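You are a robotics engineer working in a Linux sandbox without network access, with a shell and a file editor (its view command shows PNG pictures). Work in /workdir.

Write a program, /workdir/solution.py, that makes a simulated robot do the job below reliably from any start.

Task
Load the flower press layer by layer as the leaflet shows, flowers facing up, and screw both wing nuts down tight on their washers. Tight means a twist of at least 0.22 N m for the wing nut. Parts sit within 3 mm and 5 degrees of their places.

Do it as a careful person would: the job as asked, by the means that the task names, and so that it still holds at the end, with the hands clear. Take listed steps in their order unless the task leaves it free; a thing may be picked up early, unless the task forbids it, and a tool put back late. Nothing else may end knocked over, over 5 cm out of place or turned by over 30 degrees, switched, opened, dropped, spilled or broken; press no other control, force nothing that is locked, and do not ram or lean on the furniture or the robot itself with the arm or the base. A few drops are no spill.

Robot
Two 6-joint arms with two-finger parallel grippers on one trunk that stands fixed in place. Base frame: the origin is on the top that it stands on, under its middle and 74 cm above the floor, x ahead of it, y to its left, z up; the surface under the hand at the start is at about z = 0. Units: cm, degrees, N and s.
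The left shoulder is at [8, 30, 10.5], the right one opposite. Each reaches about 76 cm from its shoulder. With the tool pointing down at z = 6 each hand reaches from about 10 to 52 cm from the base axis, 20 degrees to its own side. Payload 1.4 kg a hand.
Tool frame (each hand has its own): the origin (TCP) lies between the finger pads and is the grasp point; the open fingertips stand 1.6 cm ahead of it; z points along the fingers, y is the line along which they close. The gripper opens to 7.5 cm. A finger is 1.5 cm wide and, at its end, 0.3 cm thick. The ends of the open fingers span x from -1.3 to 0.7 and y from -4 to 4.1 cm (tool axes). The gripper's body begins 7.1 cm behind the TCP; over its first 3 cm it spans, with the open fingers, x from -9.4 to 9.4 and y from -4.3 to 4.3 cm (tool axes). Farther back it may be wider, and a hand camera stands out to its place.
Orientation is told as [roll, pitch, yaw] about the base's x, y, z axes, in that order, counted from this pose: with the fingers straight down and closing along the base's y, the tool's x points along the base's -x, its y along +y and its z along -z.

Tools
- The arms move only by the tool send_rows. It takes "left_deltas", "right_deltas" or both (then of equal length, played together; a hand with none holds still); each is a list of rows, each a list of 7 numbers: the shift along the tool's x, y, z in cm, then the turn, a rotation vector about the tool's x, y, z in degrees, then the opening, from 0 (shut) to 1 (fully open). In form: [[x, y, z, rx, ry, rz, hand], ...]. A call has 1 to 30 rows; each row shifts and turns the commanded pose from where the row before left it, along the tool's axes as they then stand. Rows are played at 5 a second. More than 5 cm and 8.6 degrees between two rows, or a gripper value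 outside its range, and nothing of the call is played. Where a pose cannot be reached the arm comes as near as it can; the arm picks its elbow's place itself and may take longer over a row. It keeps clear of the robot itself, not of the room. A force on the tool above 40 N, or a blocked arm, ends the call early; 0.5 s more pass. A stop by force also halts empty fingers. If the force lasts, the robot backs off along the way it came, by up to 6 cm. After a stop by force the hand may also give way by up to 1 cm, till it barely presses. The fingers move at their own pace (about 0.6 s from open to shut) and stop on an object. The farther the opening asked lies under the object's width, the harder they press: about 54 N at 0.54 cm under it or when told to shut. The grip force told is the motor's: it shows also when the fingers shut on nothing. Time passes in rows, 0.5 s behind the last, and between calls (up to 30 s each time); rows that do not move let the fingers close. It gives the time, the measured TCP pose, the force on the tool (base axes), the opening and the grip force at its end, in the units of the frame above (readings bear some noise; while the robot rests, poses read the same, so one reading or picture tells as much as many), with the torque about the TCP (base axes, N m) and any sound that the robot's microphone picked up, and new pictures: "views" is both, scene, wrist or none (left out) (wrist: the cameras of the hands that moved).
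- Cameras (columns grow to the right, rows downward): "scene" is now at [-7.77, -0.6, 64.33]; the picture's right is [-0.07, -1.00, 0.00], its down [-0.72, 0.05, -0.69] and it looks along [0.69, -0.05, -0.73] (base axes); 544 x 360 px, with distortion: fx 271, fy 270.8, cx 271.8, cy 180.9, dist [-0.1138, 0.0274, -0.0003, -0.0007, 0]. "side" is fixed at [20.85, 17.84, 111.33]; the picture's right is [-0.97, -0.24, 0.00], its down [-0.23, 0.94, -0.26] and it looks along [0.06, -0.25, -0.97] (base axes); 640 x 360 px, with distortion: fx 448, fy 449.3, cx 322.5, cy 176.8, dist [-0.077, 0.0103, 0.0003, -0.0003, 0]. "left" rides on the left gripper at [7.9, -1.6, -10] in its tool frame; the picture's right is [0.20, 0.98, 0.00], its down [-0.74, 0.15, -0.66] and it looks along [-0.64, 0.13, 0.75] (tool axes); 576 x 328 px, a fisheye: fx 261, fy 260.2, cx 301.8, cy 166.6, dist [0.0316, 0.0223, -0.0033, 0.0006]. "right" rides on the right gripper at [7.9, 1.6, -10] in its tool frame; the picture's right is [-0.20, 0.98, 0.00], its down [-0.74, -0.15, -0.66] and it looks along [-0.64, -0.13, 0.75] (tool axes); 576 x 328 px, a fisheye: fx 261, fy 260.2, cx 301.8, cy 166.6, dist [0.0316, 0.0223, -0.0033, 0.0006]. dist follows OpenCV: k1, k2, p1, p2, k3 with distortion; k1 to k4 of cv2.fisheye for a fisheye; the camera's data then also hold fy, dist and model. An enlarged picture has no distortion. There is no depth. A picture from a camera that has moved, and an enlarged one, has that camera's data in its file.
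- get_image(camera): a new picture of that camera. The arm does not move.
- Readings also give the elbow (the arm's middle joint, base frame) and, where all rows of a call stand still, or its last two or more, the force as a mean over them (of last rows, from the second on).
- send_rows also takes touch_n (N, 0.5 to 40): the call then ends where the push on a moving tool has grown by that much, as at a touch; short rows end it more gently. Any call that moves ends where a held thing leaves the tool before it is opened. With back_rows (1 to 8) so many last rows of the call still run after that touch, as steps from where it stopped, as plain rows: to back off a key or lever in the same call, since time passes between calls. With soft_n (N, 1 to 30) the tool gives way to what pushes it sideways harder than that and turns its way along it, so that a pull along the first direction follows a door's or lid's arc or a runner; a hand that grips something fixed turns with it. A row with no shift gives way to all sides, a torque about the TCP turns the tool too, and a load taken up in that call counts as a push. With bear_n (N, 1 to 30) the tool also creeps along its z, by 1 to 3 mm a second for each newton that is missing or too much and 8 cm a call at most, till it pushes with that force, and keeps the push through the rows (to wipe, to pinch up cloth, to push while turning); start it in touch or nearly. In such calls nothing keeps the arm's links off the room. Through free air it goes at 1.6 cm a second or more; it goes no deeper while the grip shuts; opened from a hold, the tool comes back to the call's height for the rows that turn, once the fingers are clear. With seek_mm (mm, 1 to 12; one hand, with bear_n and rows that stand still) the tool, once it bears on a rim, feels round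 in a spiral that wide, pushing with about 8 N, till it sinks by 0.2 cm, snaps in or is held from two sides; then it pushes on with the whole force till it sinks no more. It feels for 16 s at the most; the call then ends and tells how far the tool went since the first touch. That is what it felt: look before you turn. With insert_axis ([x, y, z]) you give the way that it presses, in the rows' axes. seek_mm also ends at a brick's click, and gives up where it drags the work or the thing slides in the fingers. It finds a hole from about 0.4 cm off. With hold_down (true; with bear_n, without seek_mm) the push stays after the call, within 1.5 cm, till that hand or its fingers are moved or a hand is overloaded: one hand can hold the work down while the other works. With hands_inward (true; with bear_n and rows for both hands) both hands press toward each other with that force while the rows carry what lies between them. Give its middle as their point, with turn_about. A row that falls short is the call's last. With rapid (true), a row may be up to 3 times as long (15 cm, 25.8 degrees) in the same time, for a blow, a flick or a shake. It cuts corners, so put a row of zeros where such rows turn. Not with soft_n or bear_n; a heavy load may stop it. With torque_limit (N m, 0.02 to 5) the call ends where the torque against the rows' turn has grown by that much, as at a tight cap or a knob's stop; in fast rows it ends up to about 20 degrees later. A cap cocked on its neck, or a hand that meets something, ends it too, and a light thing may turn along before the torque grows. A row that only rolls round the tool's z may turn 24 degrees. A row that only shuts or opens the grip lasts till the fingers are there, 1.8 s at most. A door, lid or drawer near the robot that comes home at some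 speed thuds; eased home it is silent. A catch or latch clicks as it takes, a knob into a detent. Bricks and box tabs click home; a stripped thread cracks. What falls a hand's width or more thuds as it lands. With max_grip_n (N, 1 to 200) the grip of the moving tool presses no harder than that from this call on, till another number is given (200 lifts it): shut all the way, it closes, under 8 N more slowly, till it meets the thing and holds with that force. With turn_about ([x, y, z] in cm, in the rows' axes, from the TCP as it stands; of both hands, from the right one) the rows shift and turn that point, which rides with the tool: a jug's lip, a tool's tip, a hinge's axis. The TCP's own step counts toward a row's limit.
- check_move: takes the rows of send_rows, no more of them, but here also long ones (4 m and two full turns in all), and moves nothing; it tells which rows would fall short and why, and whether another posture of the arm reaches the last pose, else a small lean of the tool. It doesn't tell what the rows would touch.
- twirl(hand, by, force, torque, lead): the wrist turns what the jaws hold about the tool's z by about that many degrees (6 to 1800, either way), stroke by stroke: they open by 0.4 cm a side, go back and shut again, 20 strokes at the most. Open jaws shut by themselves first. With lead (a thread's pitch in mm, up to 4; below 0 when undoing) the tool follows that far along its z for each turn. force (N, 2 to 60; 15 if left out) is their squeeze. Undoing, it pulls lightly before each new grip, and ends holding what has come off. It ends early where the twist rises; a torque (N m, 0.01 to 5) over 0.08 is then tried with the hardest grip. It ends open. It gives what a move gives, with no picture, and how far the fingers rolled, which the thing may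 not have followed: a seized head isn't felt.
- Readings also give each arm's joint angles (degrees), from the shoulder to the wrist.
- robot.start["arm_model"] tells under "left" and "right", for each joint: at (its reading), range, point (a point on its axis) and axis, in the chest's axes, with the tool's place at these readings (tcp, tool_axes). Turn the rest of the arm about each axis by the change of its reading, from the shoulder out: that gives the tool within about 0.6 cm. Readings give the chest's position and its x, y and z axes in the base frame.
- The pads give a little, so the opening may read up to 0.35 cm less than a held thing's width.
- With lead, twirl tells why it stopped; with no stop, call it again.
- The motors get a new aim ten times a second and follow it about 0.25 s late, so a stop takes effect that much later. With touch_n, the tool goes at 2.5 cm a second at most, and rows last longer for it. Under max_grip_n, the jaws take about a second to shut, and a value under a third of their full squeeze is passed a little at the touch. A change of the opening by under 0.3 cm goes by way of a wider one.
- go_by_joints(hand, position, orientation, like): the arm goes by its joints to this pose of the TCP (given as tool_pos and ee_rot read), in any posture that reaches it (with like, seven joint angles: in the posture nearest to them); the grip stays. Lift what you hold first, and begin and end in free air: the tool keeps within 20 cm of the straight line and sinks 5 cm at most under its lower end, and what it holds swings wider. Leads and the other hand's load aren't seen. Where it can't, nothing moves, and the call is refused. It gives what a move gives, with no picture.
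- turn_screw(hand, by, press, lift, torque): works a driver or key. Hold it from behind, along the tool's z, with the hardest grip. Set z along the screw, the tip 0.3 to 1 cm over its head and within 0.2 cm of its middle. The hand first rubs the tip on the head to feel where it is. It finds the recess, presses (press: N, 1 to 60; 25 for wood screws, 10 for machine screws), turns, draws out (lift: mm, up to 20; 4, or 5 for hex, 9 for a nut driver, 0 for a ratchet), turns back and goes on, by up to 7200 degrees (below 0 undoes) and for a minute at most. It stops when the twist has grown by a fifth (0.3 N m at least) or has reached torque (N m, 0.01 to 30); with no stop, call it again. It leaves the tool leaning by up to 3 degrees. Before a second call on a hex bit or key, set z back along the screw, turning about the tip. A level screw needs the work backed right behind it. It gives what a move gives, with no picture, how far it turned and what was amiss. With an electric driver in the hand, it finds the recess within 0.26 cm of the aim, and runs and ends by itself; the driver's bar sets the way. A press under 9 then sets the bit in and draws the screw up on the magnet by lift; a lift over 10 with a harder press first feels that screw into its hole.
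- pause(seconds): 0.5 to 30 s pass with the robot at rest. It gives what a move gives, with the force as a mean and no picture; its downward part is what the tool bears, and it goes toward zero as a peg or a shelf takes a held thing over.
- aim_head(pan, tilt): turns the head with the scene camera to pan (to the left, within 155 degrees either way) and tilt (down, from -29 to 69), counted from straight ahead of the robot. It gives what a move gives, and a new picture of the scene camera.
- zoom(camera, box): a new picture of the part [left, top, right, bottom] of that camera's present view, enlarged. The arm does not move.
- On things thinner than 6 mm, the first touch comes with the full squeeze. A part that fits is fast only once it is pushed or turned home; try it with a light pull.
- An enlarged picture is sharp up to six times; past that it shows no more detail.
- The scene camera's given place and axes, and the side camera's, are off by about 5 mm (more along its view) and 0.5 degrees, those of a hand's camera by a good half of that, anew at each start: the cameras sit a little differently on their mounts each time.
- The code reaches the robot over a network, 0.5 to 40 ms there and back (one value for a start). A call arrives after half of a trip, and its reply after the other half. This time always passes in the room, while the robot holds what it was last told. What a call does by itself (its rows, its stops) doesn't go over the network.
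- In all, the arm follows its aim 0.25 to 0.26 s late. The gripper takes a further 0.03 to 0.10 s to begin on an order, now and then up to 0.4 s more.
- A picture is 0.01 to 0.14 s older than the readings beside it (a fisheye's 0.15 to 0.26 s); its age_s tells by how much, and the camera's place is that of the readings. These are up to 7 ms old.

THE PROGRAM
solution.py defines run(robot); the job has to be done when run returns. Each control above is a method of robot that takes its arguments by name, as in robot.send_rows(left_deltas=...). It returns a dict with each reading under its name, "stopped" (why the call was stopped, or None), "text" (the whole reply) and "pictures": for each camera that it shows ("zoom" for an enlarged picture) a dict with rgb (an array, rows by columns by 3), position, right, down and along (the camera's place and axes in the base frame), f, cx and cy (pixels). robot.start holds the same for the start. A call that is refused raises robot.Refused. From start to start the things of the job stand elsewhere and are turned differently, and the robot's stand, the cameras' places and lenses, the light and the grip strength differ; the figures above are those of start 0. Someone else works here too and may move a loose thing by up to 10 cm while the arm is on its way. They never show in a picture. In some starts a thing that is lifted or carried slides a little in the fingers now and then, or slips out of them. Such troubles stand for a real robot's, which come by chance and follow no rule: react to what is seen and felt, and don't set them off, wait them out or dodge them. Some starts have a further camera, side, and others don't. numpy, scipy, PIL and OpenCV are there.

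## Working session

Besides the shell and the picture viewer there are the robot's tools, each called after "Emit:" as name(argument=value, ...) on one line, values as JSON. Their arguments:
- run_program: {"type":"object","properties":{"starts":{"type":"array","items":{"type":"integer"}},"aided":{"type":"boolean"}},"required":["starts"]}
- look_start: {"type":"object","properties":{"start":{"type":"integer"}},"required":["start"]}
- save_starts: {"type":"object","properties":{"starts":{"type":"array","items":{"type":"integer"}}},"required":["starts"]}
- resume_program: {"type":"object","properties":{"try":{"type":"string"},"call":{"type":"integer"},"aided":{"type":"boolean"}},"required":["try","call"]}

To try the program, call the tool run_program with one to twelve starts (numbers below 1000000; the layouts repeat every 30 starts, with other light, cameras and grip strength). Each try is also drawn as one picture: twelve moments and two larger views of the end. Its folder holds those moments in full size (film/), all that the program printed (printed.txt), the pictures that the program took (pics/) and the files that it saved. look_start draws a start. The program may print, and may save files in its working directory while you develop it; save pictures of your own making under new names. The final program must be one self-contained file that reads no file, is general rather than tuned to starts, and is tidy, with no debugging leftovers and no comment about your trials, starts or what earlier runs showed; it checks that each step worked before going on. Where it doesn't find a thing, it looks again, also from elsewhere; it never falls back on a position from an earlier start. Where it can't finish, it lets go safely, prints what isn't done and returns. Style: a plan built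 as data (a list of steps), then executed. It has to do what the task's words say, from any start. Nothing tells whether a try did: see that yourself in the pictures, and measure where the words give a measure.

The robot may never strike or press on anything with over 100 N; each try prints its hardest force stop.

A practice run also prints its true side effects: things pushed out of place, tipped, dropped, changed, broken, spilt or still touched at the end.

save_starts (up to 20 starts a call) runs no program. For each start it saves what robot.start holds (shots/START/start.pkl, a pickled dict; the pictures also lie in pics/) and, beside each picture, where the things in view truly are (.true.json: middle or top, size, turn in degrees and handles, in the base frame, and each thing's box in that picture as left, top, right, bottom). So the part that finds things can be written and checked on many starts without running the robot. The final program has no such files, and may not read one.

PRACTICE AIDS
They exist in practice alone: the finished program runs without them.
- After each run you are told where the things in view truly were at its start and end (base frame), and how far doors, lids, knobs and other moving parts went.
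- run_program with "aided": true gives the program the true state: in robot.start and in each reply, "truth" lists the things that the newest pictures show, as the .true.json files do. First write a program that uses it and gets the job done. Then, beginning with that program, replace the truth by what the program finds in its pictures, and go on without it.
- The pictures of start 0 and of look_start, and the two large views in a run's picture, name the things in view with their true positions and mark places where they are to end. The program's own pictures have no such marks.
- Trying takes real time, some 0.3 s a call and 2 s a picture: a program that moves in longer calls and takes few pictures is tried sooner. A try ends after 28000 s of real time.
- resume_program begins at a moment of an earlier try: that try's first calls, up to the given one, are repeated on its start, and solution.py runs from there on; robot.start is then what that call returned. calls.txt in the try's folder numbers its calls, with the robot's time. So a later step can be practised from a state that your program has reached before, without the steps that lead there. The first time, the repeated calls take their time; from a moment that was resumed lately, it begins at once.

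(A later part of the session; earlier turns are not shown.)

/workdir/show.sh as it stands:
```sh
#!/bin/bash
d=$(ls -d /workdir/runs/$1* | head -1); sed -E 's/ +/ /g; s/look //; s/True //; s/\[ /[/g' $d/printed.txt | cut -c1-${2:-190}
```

```bash
cd /workdir && ./show.sh 018 | grep -v -E "look|grip \(5|CHECK| l nut" | head -50
```

```text
[423] truth [37.5, 4.3, 9.3] -45.0 0 [8.2, 10.4] [-0. -0.07 -0.09 0.47 -0.37 0.33]
[424] grip (0, 20) 3.89 16.3
[426] F [3.2 -2.4 1. ] T [0. -0.09 0.09] lag [0.32 -1.73 1.31 -1.4 -0.67 -1.3 ] gap 3.89 tool [-0.02 7.3 10.51] -130.0
[432] truth [37.5, 4.3, 9.3] 140.0 0 [8.2, 10.3] [0.04 -0.16 0.1 -0.05 -0.37 -0.52]
[433] grip (0, 20) 3.89 15.9
[435] F [3.8 -2.3 1.9] T [-0.05 -0.08 0.11] lag [0.4 -1.55 1.56 -1.3 -0.92 -1.45] gap 3.89 tool [0.1 7.34 10.62] -129.6
[441] truth [37.6, 4.3, 9.2] -39.0 0 [8.1, 10.3] [-0.11 -0.12 -0.01 0.29 -0.07 0.48]
[442] grip (0, 20) 3.89 16.2
[444] F [2.4 -1.5 1.4] T [-0.03 -0.05 0.11] lag [0.44 -1.58 1.39 -1.34 -0.86 -1.19] gap 3.89 tool [0.15 7.39 10.45] -130.1
[450] truth [37.6, 4.3, 9.2] 140.0 0 [8.1, 10.2] [-0.04 -0.12 -0.07 0.22 -0.08 -0.18]
[451] grip (0, 20) 3.89 16.1
[453] F [3.2 -1.4 1.5] T [0.02 0.09 0.02] lag [0.33 -1.61 1.11 -0.94 -0.68 -1.66] gap 3.89 tool [0.06 7.3 10.31] -129.7
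[459] truth [37.5, 4.2, 9.1] -39.0 0 [8.0, 10.2] [0. -0.07 0.01 0.05 -0.24 -0.07]
[460] grip (0, 20) 3.89 16.6
[462] F [2.8 -2.4 1.2] T [-0.06 -0.09 0.08] lag [0.37 -1.73 1.54 -1.25 -0.77 -1.66] gap 3.89 tool [0.09 7.25 10.37] -129.7
[468] truth [37.6, 4.3, 9.1] 141.0 0 [8.0, 10.1] [-0.15 -0.2 -0.04 -0. -0.12 -0.07]
[469] grip (0, 20) 3.89 16.5
[471] F [2.6 -2.3 0.6] T [-0.11 -0.05 0.12] lag [0.18 -1.67 1.17 -1. -0.18 -1.73] gap 3.89 tool [0.18 7.35 10.28] -129.8
[477] truth [37.6, 4.3, 9.0] -39.0 0 [7.9, 10.1] [-0.08 -0.23 -0.05 0.05 0.32 -0.22]
[478] grip (0, 20) 3.89 16.5
[480] F [3.3 -2.4 1.6] T [-0.05 -0.05 0.07] lag [0.21 -1.69 1.25 -1.03 -0.01 -1.87] gap 3.89 tool [0.14 7.34 10.21] -129.6
[486] truth [37.6, 4.2, 9.0] 142.0 0 [7.9, 10.0] [-0.05 -0.09 0.03 0.17 0.27 0.2 ]
[487] grip (0, 20) 3.89 16.4
[489] F [3.2 -1.6 2.7] T [0.06 0.08 0.06] lag [0.24 -1.34 0.92 -0.98 -0.72 -1.48] gap 3.89 tool [0.02 7.27 10.2 ] -130.0
[495] truth [37.5, 4.2, 8.9] -39.0 0 [7.8, 10.0] [-0.02 -0.04 -0.06 0.27 -0.14 -0.35]
[496] grip (0, 20) 3.89 16.1
[498] F [2.6 -1.9 2. ] T [-0.07 -0.06 0.05] lag [0.32 -1.51 1.07 -1.04 -0.64 -1.41] gap 3.89 tool [0.06 7.25 10.12] -129.8
[504] truth [37.6, 4.3, 8.9] 141.0 0 [7.8, 9.9] [-0.07 -0.2 -0.05 -0.02 -0.08 0.26]
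[505] grip (0, 20) 3.89 16.4
[507] F [2.4 -2.3 1.7] T [-0.07 -0.03 0.09] lag [0.22 -1.73 1.13 -1.03 -0.2 -1.63] gap 3.89 tool [0.17 7.34 10.04] -129.9
[513] truth [37.6, 4.3, 8.8] -39.0 0 [7.7, 9.9] [-0.08 -0.13 0.03 0.25 0.04 -0.25]
[514] grip (0, 20) 3.89 16.1
[516] F [3.2 -2.2 2.3] T [0.04 0.1 0.1 ] lag [0.25 -1.1 0.53 -0.61 -0.77 -1.98] gap 3.89 tool [0.03 7.31 10.07] -129.5
[522] truth [37.5, 4.2, 8.8] 142.0 0 [7.7, 9.8] [0.1 -0.08 -0.02 0.45 0.01 -0.24]
[523] grip (0, 20) 3.89 16.5
[524] STOPPED send_rows stopped in row 4 (left hand): the torque grew by the amount asked; the commanded pose is now the measured one
[524] F [2. -0.2 2.2] T [0. 0. -0.21] lag [0. 0. 0. 0. 0. 0.] gap 3.89 tool [0.16 7.41 9.85] 35.6
clock: 782.1
left_tool_pos: [37.39, 3.59, 10.09]
left_ee_rot: [-2.0, -0.8, 35.4]
left_ft_force: [2.0, -0.2, 2.2]
left_torque: [0.0, 0.0, -0.21]
left_finger_gap: 3.89
left_gripper_force: 16.6
left_joint angles: [34.3, 32.7, 0.0, 67.7, 77.4, 90.1, 69.7]
left_elbow: [19.41, 20.78, 32.7]
right_tool_pos: [34.97, -39.34, 12.95]
right_ee_rot: [-0.4, -1.7, -5.1]
right_ft_force: [-0.1, 0.4, 0.5]
right_torque: [-0.03, 0.01, -0.02]
```

```bash
cd /workdir && wc -l src/*.py dev/*.py && cat src/a_base.py src/b_shapes.py
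```

```text
  113 src/a_base.py
  174 src/b_shapes.py
  201 src/c_vision.py
  296 src/d_kin.py
  200 src/e_find.py
  210 src/f_place.py
  251 src/g_job.py
   55 dev/core0.py
   22 dev/e1.py
   18 dev/e10.py
   18 dev/e11.py
   30 dev/e2.py
   41 dev/e3.py
   21 dev/e4.py
   41 dev/e5.py
   11 dev/e6.py
    5 dev/e7.py
   12 dev/e8.py
    8 dev/e9.py
   90 dev/hooks.py
   62 dev/vis0.py
 1879 total
"""Loads the flower press as its leaflet shows and screws both wing nuts tight.

Lengths are in cm and angles in degrees. The working frame is the drawing board's: its origin is
on the table under the press, its y axis runs along the press. Poses are 4 x 4 matrices.
"""
import collections
import functools
import itertools

import cv2
import numpy as np
from scipy import ndimage, spatial

X, Y, Z = np.eye(3)
DOWN = np.diag([-1.0, 1.0, -1.0])


class Trouble(Exception):
    """A step did not work out."""


# ---------------------------------------------------------------- poses

def turn(vector):
    return cv2.Rodrigues(np.radians(np.asarray(vector, float)))[0]


def turn_of(matrix):
    sine = (matrix - matrix.T)[[2, 0, 1], [1, 2, 0]] / 2
    cosine = (np.trace(matrix) - 1) / 2
    if cosine < -0.9:
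        return np.degrees(cv2.Rodrigues(np.ascontiguousarray(matrix))[0].ravel())
    size = np.linalg.norm(sine) + 1e-15
    return np.degrees(sine / size * np.arctan2(size, cosine))


def squared(matrix):
    u, _, v = np.linalg.svd(np.asarray(matrix, float))
    return u @ v


def pose(place=(0, 0, 0), axes=np.eye(3)):
    result = np.eye(4)
    result[:3, :3], result[:3, 3] = axes, place
    return result


def inverse(p):
    return pose(-p[:3, :3].T @ p[:3, 3], p[:3, :3].T)


def carry(p, points):
    return np.asarray(points, float) @ p[:3, :3].T + p[:3, 3]


def nudged(p, step):
    """The pose shifted by step[:3] and turned about its own origin by step[3:]."""
    return pose(p[:3, 3] + step[:3], turn(step[3:6]) @ p[:3, :3])


def shifted(p, shift):
    return pose(p[:3, 3] + shift, p[:3, :3])


def step_to(target, start):
    return np.r_[target[:3, 3] - start[:3, 3], turn_of(target[:3, :3] @ start[:3, :3].T)]


def heading(vector):
    return np.degrees(np.arctan2(vector[1], vector[0]))


def slope(p):
    """The angle between the pose's z axis and the vertical."""
    return np.degrees(np.arccos(np.clip(p[2, 2], -1, 1)))


def wrapped(angle, period=360):
    return (angle + period / 2) % period - period / 2


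def length(vector):
    return np.linalg.norm(vector, axis=-1)


def unit(vector):
    return vector / (length(vector)[..., None] + 1e-12)


def grid(*spans):
    """All combinations of values, each span given as (reach, step) or as 0."""
    values = [np.arange(-round(s[0] / s[1]), round(s[0] / s[1]) + 1) * s[1] if s else [0.0] for s in spans]
    return np.array(list(itertools.product(*values)))


class Frame:
    """A pose relative to a parent frame, or to the board."""

    def __init__(self, local, parent=None):
        self.local, self.parent = local, parent

    @property
    def world(self):
        return self.local if self.parent is None else self.parent.world @ self.local

    @property
    def place(self):
        return self.world[:3, 3]

    def attach(self, parent):
        self.local = self.world if parent is None else inverse(parent.world) @ self.world
        self.parent = parent


# ---------------------------------------------------------------- shapes of the things

def line(start, end, spacing=0.3, trim=0.12):
    """Points along an edge, and the step from each to the next."""
    start, end = np.array(start, float), np.array(end, float)
    span = length(end - start)
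    count = max(1, int(span / spacing))
    margin = min(0.5, max(trim / span, 0.5 / count))
    return start + np.linspace(margin, 1 - margin, count)[:, None] * (end - start), np.tile((end - start) / count, (count, 1))


def ring(middle, radius, count=20):
    angle = np.arange(count) * 2 * np.pi / count
    out = np.c_[np.cos(angle), np.sin(angle), 0 * angle]
    return middle + radius * out, np.cross(Z, out) * radius * 2 * np.pi / count


def joined(pieces):
    return tuple(np.concatenate(column) for column in zip(*pieces))


def box(one, other):
    return np.array(list(itertools.product(*zip(one, other))), float)


def post(x, y, radius, foot, top, sides=16):
    return np.vstack([ring(np.array([x, y, z]), radius, sides)[0] for z in (foot, top)])


class Shape:
    """Convex solids, each given by its corners, and the level rims (x, y, z, radius) of holes."""

    def __init__(self, solids, rims=(), spacing=0.3):
        self.solids, self.corners = solids, np.vstack(solids)
        self.rims = [ring(np.array(rim[:3]), rim[3], 20) for rim in rims]
        planes, edges = [], []
        for solid in solids:
            hull = spatial.ConvexHull(solid)
            planes.append(np.unique(hull.equations.round(6), axis=0))
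            for i, j in np.argwhere(hull.neighbors > np.arange(len(hull.neighbors))[:, None]):
                faces = hull.equations[[i, hull.neighbors[i, j]]]
                cosine = faces[0, :3] @ faces[1, :3]
                if cosine < 0.9999:
                    ends = solid[np.delete(hull.simplices[i], j)]
                    points, steps = line(*ends, min(spacing, max(0.12, length(ends[1] - ends[0]) / 20)), 0.4 * spacing)
                    edges.append((points, steps, np.tile(faces, (len(points), 1, 1)), np.full(len(points), cosine < 0.5)))
        self.points, self.steps, self.faces, self.sharp = joined(edges)
        self.planes, self.firsts = np.vstack(planes), np.cumsum([0] + [len(p) for p in planes[:-1]])
        self.middle = (self.corners.min(0) + self.corners.max(0)) / 2
        self.radius = length(self.corners - self.middle).max()

    def outline(self, eye):
        facing = (self.faces @ np.r_[eye, 1] > 0).sum(1)
        shown = (facing == 1) | ((facing == 2) & self.sharp)
        return joined([(self.points[shown], self.steps[shown])] + self.rims)

    def cast(self, points, ends):
        """At what share of its way to an end each line from a point last leaves a solid; 0 if it meets none."""
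        here = points @ self.planes[:, :3].T + self.planes[:, 3] + 0.02
        rise = (ends - points) @ self.planes[:, :3].T + 1e-9
        enter = np.maximum.reduceat(np.where(rise < 0, -here / rise, 0), self.firsts, 1)
        leave = np.minimum.reduceat(np.where(rise > 0, -here / rise, 1), self.firsts, 1)
        return np.where(leave > np.maximum(enter, 0), leave, 0).max(1)

    def hides(self, points, eye):
        hidden = length(np.cross(unit(points - eye), self.middle - eye)) < self.radius
        if hidden.any():
            hidden[hidden] = self.cast(points[hidden], eye) > 0
        return hidden

    def clearance(self, points):
        """About how far each point lies outside the solids."""
        return np.maximum.reduceat(points @ self.planes[:, :3].T + self.planes[:, 3], self.firsts, 1).min(1)


class Thing(Frame):
    def __init__(self, kind, shape, local, parent=None):
        super().__init__(local, parent)
        self.kind, self.shape = kind, shape

    @property
    def middle(self):
        return carry(self.world, self.shape.middle)


def heights(points, things):
    """The height of the highest surface at each point's x and y."""
    feet, tops = points * [1, 1, 0], np.zeros(len(points))
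    for thing in things:
        into = inverse(thing.world)
        tops = np.maximum(tops, 20 * thing.shape.cast(carry(into, feet), carry(into, feet + 20 * Z)))
    return np.where(tops > 0, tops + 0.02, 0)


BOARD_TOP, RAIL_TOP, BASE_TOP, BOLT_TOP, PEG_TOP = 1.8, 2.6, 3.8, 8.5, 2.7
BOARD_BOX = np.array([[-19.49, -37.93, 0], [13.4, 37.93, BOARD_TOP]])
HALF_WIDTH, HALF_LENGTH, BOLT_Y = 2.6, 8.8, 7.3
WASHER_RADIUS, BOSS_RADIUS, BOSS_HEIGHT, WING_SPAN = 1.095, 0.75, 1.01, 4.0
WING = [(0.6, 0.2), (1.205, 0.42), (1.99, 1.305), (1.95, 1.84), (1.855, 2.045), (1.665, 2.155), (1.195, 2.125),
        (1.065, 2.01), (0.61, 1.015)]
THICKNESS = {"card": 0.4, "yellow sheet": 0.4, "blue sheet": 0.4, "blotter": 0.4, "plate": 1.2, "washer": 0.3}


def board_shape():
    slab = box(*BOARD_BOX)
    slab[::2, :2] -= 0.17 * np.sign(slab[::2, :2])
    solids = [slab]
    for s in (-1, 1):
        solids += [post(-11, 9 * s, 0.27, BOARD_TOP, PEG_TOP - 0.07), post(-11, 3 * s, 0.55, BOARD_TOP, PEG_TOP)]
        solids += [box((2.68 * s, -7.48, BOARD_TOP), (3.48 * s, 7.48, 2.7)),
                   box((-1.56, 8.88 * s, BOARD_TOP), (1.56, 9.68 * s, 2.7))]
        solids += [box((-18.3, y - 0.38, BOARD_TOP), (12.4 if s > 0 else 4.1, y + 0.38, RAIL_TOP)) for y in (20.3 * s, 30.7 * s)]
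    return Shape(solids)


def press_shape():
    return Shape([box((-HALF_WIDTH, -HALF_LENGTH, BOARD_TOP), (HALF_WIDTH, HALF_LENGTH, BASE_TOP))]
                 + [np.vstack([post(0, y, 0.285, BASE_TOP, BOLT_TOP - 0.2), post(0, y, 0.18, BASE_TOP, BOLT_TOP)]) for y in (-BOLT_Y, BOLT_Y)])


@functools.cache
def part_shape(kind):
    """A part's origin is the middle of its underside; a nut's wings stand along its y axis."""
    if kind == "nut":
        wings = [np.array([(x, s * y, z) for y, z in WING for x in (-0.16, 0.16)]) for s in (-1, 1)]
        return Shape([post(0, 0, BOSS_RADIUS, 0, BOSS_HEIGHT, 32)] + wings, [(0, 0, z, 0.33) for z in (0, BOSS_HEIGHT)], 0.12)
    top = THICKNESS[kind]
    if kind == "washer":
        return Shape([post(0, 0, WASHER_RADIUS, 0, top, 40)], [(0, 0, top, 0.35)], 0.12)
    return Shape([box((-HALF_WIDTH, -HALF_LENGTH, 0), (HALF_WIDTH, HALF_LENGTH, top))],
                 [(0, y, top, 0.4) for y in (-BOLT_Y, BOLT_Y)])


class Fingers:
    """The silhouette of the fingers in the tool's axes, as the hand's camera sees it."""
    TIP = 1.55

    def __init__(self, gap):
        self.gap = gap

    def outline(self, eye):
        pieces = []
        for s in (-1, 1):
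            tip, knee, root, front, back, heel = self.placed(s, [
                (0.62, 0.26, 1.48), (0.68, 0.71, -1.29), (0.69, 2.3, -5.1),
                (0.62, 0, 1.48), (-0.7, 0, 1.48), (-4.36, 0.13, -3)])
            pieces += [line(tip, knee, 0.15, 0.3), line(knee, root, 0.2, 0.4), line(tip, front, 0.08, 0.09),
                       line(front, back, 0.2, 0.25), line(back, heel, 0.25, 0.5)]
        return joined(pieces)

    def placed(self, side, points):
        return (np.array(points, float) + [0, self.gap / 2, 0]) * [1, side, 1]

    def hulls(self):
        levels = [(self.TIP, -0.7, 0.28), (-1.3, -3.0, 0.72), (-5.8, -6.6, 2.65), (-7.1, -7.6, 2.7)]
        slices = [box((back, 0, z), (0.7, thick, z))[::2] for z, back, thick in levels]
        body = [box((-9.4, y, -10), (1.0, y + 3.5, -6.9)) for y in (-7, -3.5, 0, 3.5)]
        return [self.placed(s, np.vstack(pair)) for s in (-1, 1) for pair in zip(slices, slices[1:])] + body


@functools.cache
def hand_shape(gap):
    return Shape(Fingers(gap).hulls() + [box((0, -3.5, -15), (9.6, 3.5, -8))])


def gap_between(one, other):
    """About how far two things are from touching."""
    into = inverse(other.world) @ one.world
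    least = 3.0
    for points, shape in ((carry(into, one.shape.points), other.shape), (carry(inverse(into), other.shape.points), one.shape)):
        points = points[np.all((points > shape.corners.min(0) - least) & (points < shape.corners.max(0) + least), 1)]
        least = min(least, shape.clearance(points).min(initial=least))
    return least
```

```bash
cd /workdir && cat src/d_kin.py
```

```text
# ---------------------------------------------------------------- arms

JOINTS = [0, 1, 3, 4, 5, 6]


def read_pose(reply, side):
    roll, pitch, yaw = reply[side + "_ee_rot"]
    return pose(reply[side + "_tool_pos"], turn(Z * yaw) @ turn(Y * pitch) @ turn(X * roll) @ DOWN)


class Chain:
    """The arm's kinematics in the robot's base frame."""

    def __init__(self, model, chest):
        self.home, self.limits = np.array(model["at"])[JOINTS], np.array(model["range"])[JOINTS]
        self.points, self.axes = np.array(model["point"])[JOINTS] + chest, unit(np.array(model["axis"])[JOINTS])
        self.tool = pose(np.array(model["tcp"]) + chest, squared(np.array(model["tool_axes"]).T))

    def links(self, angles):
        """The tool's pose, and a point on each joint's axis with that axis."""
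        rotation, shift, points, axes = np.eye(3), np.zeros(3), [], []
        for axis, point, angle in zip(self.axes, self.points, angles - self.home):
            points.append(rotation @ point + shift)
            axes.append(rotation @ axis)
            rotation = rotation @ turn(axis * angle)
            shift = points[-1] - rotation @ point
        return pose(shift, rotation) @ self.tool, np.array(points), np.array(axes)

    def forward(self, angles):
        return self.links(angles)[0]

    def jacobian(self, angles):
        tool, points, axes = self.links(angles)
        return tool, np.vstack([np.radians(np.cross(axes, tool[:3, 3] - points)).T, axes.T])

    def solve(self, target, angles):
        """Joint angles near the given ones that reach the pose, limits aside; None if there are none."""
        for _ in range(30):
            tool, jacobian = self.jacobian(angles)
            miss = step_to(target, tool)
            if np.abs(miss).max() < 1e-3:
                return angles
            step = np.linalg.solve(jacobian.T @ jacobian + 1e-4 * np.eye(6), jacobian.T @ miss)
            angles = angles + step * min(1, 25 / np.abs(step).max())
        return None

    def guess(self, target):
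        """A posture with the elbow up that faces the pose and is rolled like it."""
        wrist = carry(target, [-4.5, 0, -16]) - self.points[0]
        angles = np.array([heading(wrist) * np.sign(self.axes[0, 2]), 25, 85, 65, 90, 0])
        tool, _, axes = self.links(angles)
        angles[5] = wrapped(heading(target[:3, 1]) - heading(tool[:3, 1])) * np.sign(axes[5, 2])
        return angles

    def room(self, angles):
        """The least distance of a joint from its limit."""
        return np.minimum(angles - self.limits[:, 0], self.limits[:, 1] - angles).min()


class Calibration:
    """Learns from the hand camera's fixes how far the true joint angles lie from those read."""
    PLAY = np.array([0.25, 0.03, 0.03, 0.06, 0.12, 0.1])

    def __init__(self):
        self.angles, self.ways, self.errors, self.gains = (np.zeros((0, 6)) for _ in range(4))

    def likeness(self, angles, way):
        apart = ((angles - self.angles) * [1, 1, 1, 1, 1, 0.4]) ** 2
        smooth = 9 + 0.5 * np.exp(-apart.sum(1) / 5000) + 0.03 * np.exp(-apart.sum(1) / 300)
        return smooth[:, None] + (0.5 * self.PLAY) ** 2 * way * self.ways

    def add(self, angles, way, true_angles):
        self.angles, self.ways = np.vstack([self.angles, angles]), np.vstack([self.ways, way])
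        self.errors = np.vstack([self.errors, true_angles - angles + self.PLAY * way])
        likeness = np.array([self.likeness(a, w) for a, w in zip(self.angles, self.ways)])
        noise = 0.01 * np.eye(len(self.angles))
        self.gains = np.array([np.linalg.solve(likeness[..., j] + noise, self.errors[:, j]) for j in range(6)]).T

    def offset(self, angles, way):
        return (self.likeness(angles, way) * self.gains).sum(0) - self.PLAY * way


class Arm:
    """Moves one hand through poses on the board, making up for its joints' friction and play."""
    LAG = np.array([[-0.5, -1.6, -0.7, -1.0, -0.75, -0.65], [0.45, 1.05, 0.55, 0.7, 0.6, 0.6]])
    RUN_UP = np.array([0.8, 0.7, 0.7, 0.7, 1.2, 1.2])
    MARGIN = 2.5

    def __init__(self, robot, side, base):
        self.robot, self.side, self.base = robot, side, base
        self.sign = 1 if side == "left" else -1
        self.chain = Chain(robot.start["arm_model"][side], np.array(robot.start["chest position"]))
        self.calibration = Calibration()
        self.lag, self.way, self.slip = self.LAG.copy(), np.zeros(6), np.zeros(6)
        self.tool = Frame(pose())
        mount = inverse(read_pose(robot.start, side)) @ camera_pose(robot.start["pictures"][side])
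        self.camera = Frame(mount, self.tool)
        self.first_view = View(robot.start["pictures"][side], self.camera)
        self.opening, self.in_step = 1.0, False
        self.take(robot.start)
        self.aim, self.commanded = self.angles, read_pose(robot.start, side)

    def take(self, reply):
        self.reply, self.gap = reply, reply[self.side + "_finger_gap"]
        rounded = np.array(reply[self.side + "_joint angles"])[JOINTS]
        angles = self.chain.solve(read_pose(reply, self.side), rounded)
        self.angles = rounded if angles is None else angles
        self.tool.local = self.base.world @ self.chain.forward(self.true_angles())

    def true_angles(self):
        return self.angles + self.calibration.offset(self.angles, self.way) + self.slip

    def fix(self, seen, learn):
        """Takes the tool's pose as the camera has measured it."""
        angles = self.chain.solve(inverse(self.base.world) @ seen, self.true_angles())
        if angles is not None:
            if learn:
                self.calibration.add(self.angles, self.way, angles)
            self.slip = angles - self.angles - self.calibration.offset(self.angles, self.way)
        self.tool.local = seen

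    def angles_for(self, target):
        """True joint angles for a pose of the tool with the elbow up, limits aside; None if there are none."""
        target = inverse(self.base.world) @ target
        angles = self.chain.solve(target, self.chain.guess(target))
        return None if angles is None else np.r_[angles[:5], wrapped(angles[5])]

    def room_at(self, target):
        """How many degrees the joints have to spare at this pose; negative if it is out of reach."""
        angles = self.angles_for(target)
        if angles is None:
            return -99.0
        return min(self.chain.room(angles - self.calibration.offset(angles, 0)), angles[2] - 25) - self.MARGIN

    def nearest_angles(self, target, near=None):
        """Angles that bring the tool to the pose's place, leaning it where a joint is at its limit."""
        if near is None and (near := self.angles_for(target)) is None:
            near = self.true_angles()
        target = inverse(self.base.world) @ target
        limits = self.chain.limits + self.calibration.offset(near, 0)[:, None] + [self.MARGIN, -self.MARGIN]
        limits[2, 0] = 15
        angles, weight = near, np.array([1, 1, 1, 0.02, 0.02, 0.02])
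        for _ in range(12):
            tool, jacobian = self.chain.jacobian(angles)
            jacobian, miss = jacobian * weight[:, None], step_to(target, tool) * weight
            step = np.linalg.lstsq(jacobian, miss, rcond=None)[0]
            stuck = (angles + step < limits[:, 0]) | (angles + step > limits[:, 1])
            if stuck.any():
                step = np.clip(angles + step, *limits.T) - angles
                step[~stuck] += np.linalg.lstsq(jacobian[:, ~stuck], miss - jacobian @ step, rcond=None)[0]
            angles = np.clip(angles + step * min(1, 10 / (np.abs(step).max() + 1e-9)), *limits.T)
            if np.abs(step).max() < 1e-3:
                break
        if length(self.chain.forward(angles)[:3, 3] - target[:3, 3]) > 1:
            raise Trouble(f"the {self.side} arm cannot reach far enough")
        return angles

    def path(self, targets, pace):
        """True joint angles along straight lines through the poses, about `pace` cm apart."""
        path, start, angles = [], self.tool.local, self.true_angles()
        for target in targets:
            first, last = angles, self.nearest_angles(target)
            shift = target[:3, 3] - start[:3, 3]
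            swing = max(np.abs(last - first)[[0, 5]].max(), length(step_to(target, start)[3:]))
            count = int(np.ceil(max(length(shift) / pace, swing / min(7, 5 * pace), 1e-6)))
            shares = np.arange(1, count + 1) / count
            if count > 2:
                shares = np.r_[0.4 / count, shares[:-1], 1 - 0.3 / count, 1]
            for share in shares:
                axes = (self.base.world @ self.chain.forward(first + (last - first) * share))[:3, :3]
                angles = self.nearest_angles(pose(start[:3, 3] + shift * share, axes), angles)
                path.append(angles)
            start = target
        return path

    def move(self, *targets, pace=2.0, **options):
        return self.follow(self.path(targets, pace), **options)

    def follow(self, path, free=True, wait=4, **options):
        """Plays true joint angles. In free air, the friction that shows at the end is remembered."""
        far, aims = self.true_angles(), []
        way, start_way = self.way.copy(), self.way.copy()
        moved = np.zeros(6, bool)
        self.slip = self.slip * np.exp(-length(path[-1] - far) ** 2 / 600)
        for angles in path:
            back = ((angles - far) * way <= 0) & (np.abs(angles - far) > 0.08)
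            way = np.where(back, np.sign(angles - far), way)
            ahead = (angles - far) * way > 0
            far, moved = np.where(ahead, angles, far), moved | ahead
            wanted = far - self.slip - self.calibration.offset(far - self.calibration.offset(far, way), way)
            lag = np.where(way > 0, self.lag[1], np.where(way < 0, self.lag[0], 0))
            aims.append(np.clip(wanted + lag * np.where(way == start_way, 1, 0.9), *(self.chain.limits.T + [[0.3], [-0.3]])))
        self.way = way
        reply = self.send(aims + aims[-1:] * wait, **options)
        if free and np.abs(self.aim - self.angles).max() > 3.5:
            self.lose_step()
        elif free and not reply["stopped"]:
            for j in np.nonzero(moved)[0]:
                row = int(way[j] > 0)
                mean = (self.lag[row, j] + self.aim[j] - self.angles[j]) / 2
                self.lag[row, j] = np.clip(mean, self.LAG[row, j] - 0.8, self.LAG[row, j] + 0.8)
        return reply

    def send(self, aims, **options):
        rows = []
        for aim in aims:
            whole = inverse(self.commanded) @ self.chain.forward(aim)
            count = int(np.ceil(max(length(whole[:3, 3]) / 4.5, length(turn_of(whole[:3, :3])) / 8.2, 1e-6)))
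            for i in range(1, count + 1):
                reached = self.chain.forward(self.aim + (aim - self.aim) * i / count)
                row = inverse(self.commanded) @ reached
                rows.append([*map(float, row[:3, 3]), *map(float, turn_of(row[:3, :3])), self.opening])
                self.commanded = reached
            self.aim = aim
        for first in range(0, len(rows), 30):
            self.take(self.robot.send_rows(**{self.side + "_deltas": rows[first:first + 30]}, **options))
            if self.reply["stopped"]:
                self.lose_step()
                break
        return self.reply

    def lose_step(self):
        """After a stop the command is only known to lie near the reading."""
        self.aim, self.commanded, self.in_step = self.angles, self.chain.forward(self.angles), False

    def regain_step(self):
        """Makes the commanded pose known again. To be called in free air."""
        if self.in_step:
            return
        aim = np.clip(self.angles, *(self.chain.limits.T + [[0.5], [-0.5]]))
        target = self.chain.forward(aim)
        axes = target[:3, :3] @ DOWN
        angles = np.degrees([np.arctan2(axes[2, 1], axes[2, 2]), -np.arcsin(axes[2, 0]), np.arctan2(axes[1, 0], axes[0, 0])])
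        try:
            self.take(self.robot.go_by_joints(hand=self.side, position=target[:3, 3].tolist(), orientation=angles.tolist(),
                                              like=np.insert(aim, 2, 0).tolist()))
        except self.robot.Refused:
            return
        self.aim, self.commanded, self.in_step = aim, target, True

    def may_go(self, targets):
        """Asks the robot whether its own body is in the way through the poses."""
        try:
            path = self.path(targets, 6)
        except Trouble:
            return False
        path = [path[round(i)] for i in np.linspace(0, len(path) - 1, min(len(path), 30))]
        poses = [self.commanded] + [self.chain.forward(a - self.calibration.offset(a, 0)) for a in path]
        rows = [[*map(float, step[:3, 3]), *map(float, turn_of(step[:3, :3])), self.opening]
                for step in (inverse(a) @ b for a, b in zip(poses, poses[1:]))]
        return "would meet" not in self.robot.check_move(**{self.side + "_deltas": rows})["text"]

    def approach(self, target, within):
        """Comes down on a pose until the readings put the tool there. Joints stick in short moves, so each takes a run-up."""
        for _ in range(5):
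            goal = self.nearest_angles(target)
            rise = self.nearest_angles(shifted(target, Z), goal) - goal
            back = 1.5 * rise + np.where(rise < -0.05, -1, 1) * self.RUN_UP
            self.follow([goal + back * share for share in (1, 1, 1, 0.5, 0)])
            miss = step_to(self.base.world @ self.chain.forward(goal), self.tool.local)
            if length(miss * [1, 1, 0.3, 0.05, 0.05, 0.1]) < within or not self.in_step:
                return

    def grip(self, gap, force=None):
        """Opens or shuts the fingers to a gap in cm."""
        self.opening = float(np.clip(gap / 7.5, 0, 1))
        self.send([self.aim] * 3, **({} if force is None else {"max_grip_n": force}))

    def view(self, picture=None):
        """A new picture of the hand's camera, with the hand itself masked."""
        view = View(picture or self.robot.get_image(camera=self.side)["pictures"][self.side], self.camera)
        for hull in Fingers(self.gap).hulls():
            view.hide(hull, self.tool, max(2, int(view.focal[0] / 130)))
        return view

    def close_view(self, point, half):
        """An enlarged picture of the hand's camera around a point."""
        edges = np.clip(self.first_view.pixels(point), half, self.first_view.size - half) + [[-half], [half]]
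        return self.view(self.robot.zoom(camera=self.side, box=edges.ravel().astype(int).tolist())["pictures"]["zoom"])

    def hulls(self):
        """Convex lumps, as points on the board, that together enclose the arm."""
        _, joints, _ = self.chain.links(self.true_angles())
        joints = list(carry(self.base.world, joints[[0, 1, 2, 3]])) + [carry(self.tool.local, [-4.5, 0, z]) for z in (-18, -11)]
        ball = 4.6 * unit(grid((1, 1), (1, 1), (1, 1)))
        lumps = [np.vstack([a + ball, b + ball]) for a, b in zip(joints, joints[1:])]
        return lumps + [carry(self.tool.local, hull) for hull in hand_shape(round(self.gap, 1)).solids]

    def find_mount(self):
        """Measures where the camera sits on the hand from how it sees the open fingers."""
        view, fingers = self.first_view, Thing("fingers", Fingers(self.gap), pose(), self.tool)
        expected = {self.camera: self.camera.local}
        search([view], [fingers], self.camera, grid((0.9, 0.1), (0.7, 0.1), 0, 0, 0, 0))
        return fit([view], [fingers], {self.camera: [0.3] * 3 + [0.2] * 3}, reaches=(6, 5, 4, 3, 2, 2), expected=expected)[fingers][0]
```

```bash
cd /workdir && cat src/g_job.py
```

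```text
# ---------------------------------------------------------------- the job

Step = collections.namedtuple("Step", "action kind seat")
Grasp = collections.namedtuple("Grasp", "arm tool gap")
WIDTH = {"washer": 2 * WASHER_RADIUS, "nut": WING_SPAN}
SQUEEZE = {"washer": 30, "nut": 30}


def make_plan():
    """The leaflet's steps; a seat is the middle of the part's underside on the press."""
    plan, z = [], BASE_TOP
    for kind in ("card", "yellow sheet", "blotter", "card", "blue sheet", "blotter", "plate"):
        plan.append(Step("lay", kind, (0, 0, z)))
        z += THICKNESS[kind] - 0.01
    plan += [Step("lay", "washer", (0, y, z)) for y in (BOLT_Y, -BOLT_Y)]
    z += THICKNESS["washer"]
    plan += [Step(action, "nut", (0, y, z)) for action in ("screw_on", "tighten") for y in (BOLT_Y, -BOLT_Y)]
    return plan


def width_of(part):
    return WIDTH.get(part.kind, 2 * HALF_WIDTH)


def holes_of(part):
    return carry(part.world, [[0, 0, 0]] if part.kind in WIDTH else [[0, -BOLT_Y, 0], [0, BOLT_Y, 0]])


class Job(Workplace):
    """Carries out the steps of a plan."""

    def __init__(self, robot, plan):
        super().__init__(robot)
        self.wanted = [step.kind for step in plan if step.action != "tighten"]

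    # ---- getting about

    def route(self, arm, target):
        here = arm.tool.local
        step = step_to(target, here)
        if length(step[:2]) < 2.5 and length(step[3:]) < 12:
            return [target]
        return [at_height(here, max(TRAVEL_Z, here[2, 3])), at_height(target, max(TRAVEL_Z, target[2, 3])), target]

    def travel(self, arm, target):
        if not arm.in_step:
            if arm.tool.place[2] < TRAVEL_Z - 1:
                arm.move(at_height(arm.tool.local, TRAVEL_Z))
            arm.regain_step()
        for other in self.arms:
            if other is not arm and length(other.tool.place - self.parking(other)[:3, 3]) > 3 and target[1, 3] * arm.sign < 34:
                self.park(other)
        arm.move(*self.route(arm, target), pace=2.5)
        self.check_hold(arm)
        if not arm.in_step:
            raise Trouble(f"the {arm.side} arm did not get through")

    def parking(self, arm):
        """A pose out at the arm's own side, clear of the head's view of the board."""
        x, y, _ = carry(self.base.local, [35, 30 * arm.sign, 0])
        return hand_pose([min(x, -2), arm.sign * max(arm.sign * y, 36), TRAVEL_Z], 0)

    def park(self, arm):
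        if length(arm.tool.place - self.parking(arm)[:3, 3]) > 1.5:
            self.travel(arm, self.parking(arm))

    def check_hold(self, arm):
        part = self.held_by(arm)
        if part and abs(arm.gap - width_of(part)) > 0.7:
            self.loose.remove(part)
            raise Trouble(f"the {part.kind} is no longer in the hand")

    def go(self, arm, target, within=0.1):
        if length(step_to(target, arm.tool.local) * [1, 1, 0.5, 0.1, 0.1, 0.1]) > 1:
            self.travel(arm, shifted(target, 1.5 * Z))
        arm.approach(target, within)
        self.check_hold(arm)

    # ---- getting ready

    def prepare(self):
        self.spot_board()
        for arm in self.arms:
            arm.find_mount()
        for aside in (0, 12, -12):
            for arm in self.arms:
                self.park(arm)
            self.aim_head([-6, aside, BOARD_TOP])
            self.spot_board()
            views = self.overview()
            if self.locate_head(views) > 0.6:
                self.find_parts([self.balanced(view) for view in views], self.wanted)
                return
        raise Trouble("the press was not found")

    def calibrate(self, arm):
        """Lets a hand that has not worked yet see where it truly is."""
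        for x, y, lean in ((-4, 18, 20), (-7, 14, 10), (-2, 24, 25), (-8, 20, 0)):
            if len(arm.calibration.angles) == 0:
                self.travel(arm, hand_pose([x, y * arm.sign, TRAVEL_Z], -90 * arm.sign, lean))
                self.locate_hand(arm)
        if len(arm.calibration.angles) == 0:
            raise Trouble(f"the {arm.side} hand's camera does not recognise the board")

    def survey(self, kind):
        """Looks for the loose parts anew with the head and, while none of this kind shows, with the hands."""
        for arm in self.arms:
            self.park(arm)
        self.loose = []
        self.find_parts(self.overview(), self.wanted)
        for (x, y), arm in itertools.product(((-14, 8), (-14, 26), (2, 26), (2, 8), (-22, 14)), self.arms):
            target = hand_pose([x, y * arm.sign, TRAVEL_Z + 2], -70 * arm.sign, -10)
            if not any(part.kind == kind for part in self.loose) and arm.room_at(target) > -10:
                self.calibrate(arm)
                self.travel(arm, target)
                self.find_parts([self.locate_hand(arm)], self.wanted)

    def choose(self, step):
        if not any(part.kind == step.kind for part in self.loose):
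            self.survey(step.kind)
        parts = [part for part in self.loose if part.kind == step.kind]
        if not parts:
            raise Trouble(f"no {step.kind} was found")
        return min(parts, key=lambda part: length(part.place - step.seat) - 5 * part.place[2])

    # ---- picking up

    def seat_of(self, step, part_axes):
        """The seat's pose, turned about the bolt no more than need be."""
        yaw = heading(part_axes[:, 0])
        return self.press.world @ pose(step.seat, turn(Z * (yaw if step.kind in WIDTH else 180 * round(yaw / 180))))

    def holds(self, part):
        """Ways to hold a flat part: the tool's pose on it, and how much worse than the best it is."""
        level = part.world
        if part.kind == "washer":
            level = pose(level[:3, 3], turn(np.degrees(np.cross(Z, level[:3, 2]))))
            ways = [(yaw, 0, 0, 0) for yaw in range(-165, 180, 15)]
        else:
            ways = [(yaw, lean, np.sign(-yaw) * offset, abs(lean - 20) / 10 + abs(offset - 2.5) / 2)
                    for yaw in (-90, 90) for lean in (20, 10, 0) for offset in (2.5, 1, -1, 4)]
        deepest = {"washer": 0.35, "plate": 0.0}.get(part.kind, 0.55)
        for (yaw, lean, offset, cost), depth in itertools.product(ways, (deepest, 0.2, -0.08)):
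            tip = Fingers.TIP * np.cos(np.radians(lean)) + 0.7 * np.sin(np.radians(lean))
            yield level @ hand_pose([0, offset, tip - depth], yaw, lean), cost + 6 * abs(deepest - depth)

    def plan_grasp(self, part, step, arms):
        """The best hold that an arm can reach both here and at the press, and that leaves the fingers room."""
        options = []
        for (tool, cost), arm in itertools.product(self.holds(part), arms):
            in_hand = inverse(tool) @ part.world
            there = self.placing(arm, step, in_hand, BOLT_TOP + 1)
            cost += 0.05 * length(tool[:2, 3] - carry(self.base.local, [8, 30 * arm.sign, 0])[:2])
            cost += length(step_to(there, tool)[3:]) / 30
            options.append((cost, len(options), arm, tool, there))
        for cost, _, arm, tool, there in sorted(options):
            if min(arm.room_at(tool), arm.room_at(there)) > 2:
                for spare in (1.8, 0.8):
                    if self.hand_clearance(tool, width_of(part) + spare, part) > 0.05:
                        return Grasp(arm, tool, width_of(part) + spare)
        raise Trouble(f"the {part.kind} cannot be taken where it lies")

    def placing(self, arm, step, in_hand, z, yaw=None):
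        """The tool's pose that holds a part over its seat with the underside at a height."""
        if step.kind in WIDTH:
            axes = turn(Z * ((arm.sign * 45 if yaw is None else yaw) - heading(in_hand[1, :3]) + 90))
        else:
            axes = turn(Z * (0 if in_hand[0, 1] * arm.sign > 0 else 180))
        return at_height(self.seat_of(step, axes), z) @ inverse(in_hand)

    def pick(self, part, plan):
        """Looks at a part from close by and takes it. plan(arms) gives the grasp for it as it then lies."""
        grasp = plan(self.arms)
        arm = grasp.arm
        self.calibrate(arm)
        arm.opening = min(1.0, grasp.gap / 7.5)
        for height in (3.5, 0.9):
            self.go(arm, shifted(grasp.tool, Z * height), 0.6 if height > 2 else 0.15)
            if not self.look_at(arm, part):
                self.loose.remove(part)
                raise Trouble(f"the {part.kind} is not where it was")
            grasp = plan([arm])
        arm.opening = min(1.0, grasp.gap / 7.5)
        arm.move(grasp.tool, pace=0.5, free=False)
        if abs(arm.tool.place[2] - grasp.tool[2, 3]) > 0.15:
            arm.move(grasp.tool, free=False)
        arm.grip(0, SQUEEZE.get(part.kind, 25))
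        part.attach(arm.tool)
        part.local = shifted(part.local, -Y * carry(part.local, part.shape.middle)[1])
        self.check_hold(arm)
        return arm

    # ---- putting on the bolts

    def off_bolts(self, part):
        """How far the part's worse hole is from a bolt's axis, and how far above the bolt's top."""
        holes = carry(inverse(self.press.world), holes_of(part))
        return np.hypot(holes[:, 0], np.abs(holes[:, 1]) - BOLT_Y).max(), holes[:, 2].max() - BOLT_TOP

    def look_in_hand(self, arm, part):
        self.check_hold(arm)
        if not self.look_at(arm, part, True):
            raise Trouble(f"the {part.kind} cannot be made out in the hand")

    def line_up(self, arm, part, step, heights):
        for height in heights:
            self.go(arm, self.placing(arm, step, part.local, BOLT_TOP + height), 0.08 if height < 1 else 0.4)
            self.look_in_hand(arm, part)
            if height < 1 and self.off_bolts(part)[0] < (0.06 if part.kind in WIDTH else 0.1):
                return

    def thread(self, arm, part, step, depth):
        """Brings a part's holes down over the tops of the bolts."""
        for _ in range(5):
            self.line_up(arm, part, step, (1.5, 0.45, 0.45, 0.45))
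            arm.move(self.placing(arm, step, part.local, BOLT_TOP - depth), pace=0.2, free=False)
            self.look_in_hand(arm, part)
            aside, above = self.off_bolts(part)
            if aside < 0.25 and above < -0.35 * depth:
                return
            arm.move(shifted(arm.tool.local, Z * 1.5), pace=0.5)
        raise Trouble(f"the {part.kind} does not go over the bolt")

    def let_go(self, arm, part):
        part.attach(None)
        arm.grip(width_of(part) + 1.4)

    def lay(self, step):
        part = self.choose(step)
        arm = self.pick(part, lambda arms: self.plan_grasp(part, step, arms))
        tips = carry(inverse(part.local), Fingers(width_of(part)).hulls()[0])[:, 2].min()
        lowest = step.seat[2] + max(0, -tips) + 0.15
        self.thread(arm, part, step, min(1.0, BOLT_TOP - lowest))
        tips = carry(inverse(part.local), Fingers(width_of(part)).hulls()[0])[:, 2].min()
        arm.move(self.placing(arm, step, part.local, step.seat[2] + max(0, -tips) + 0.15), pace=0.4, free=False)
        self.let_go(arm, part)
        arm.move(at_height(arm.tool.local, BOLT_TOP + 3.5), pace=1)
        part.local = self.seat_of(step, part.world[:3, :3])
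        self.confirm_seated(arm, part, step)

    def confirm_seated(self, arm, part, step):
        seen = self.look_at(arm, part, True)
        off = carry(inverse(self.press.world), part.place) - step.seat
        if not seen or length(off[:2]) > 0.25 or abs(off[2]) > 0.2 or slope(part.world) > 3:
            raise Trouble(f"the {part.kind} does not lie in its place")
        self.loose.remove(part)
        self.wanted.remove(part.kind)
        self.fitted.append(part)
        part.local = at_height(pose(part.place, turn(Z * heading(part.world[:3, 0]))), step.seat[2])
        part.attach(self.press)
```

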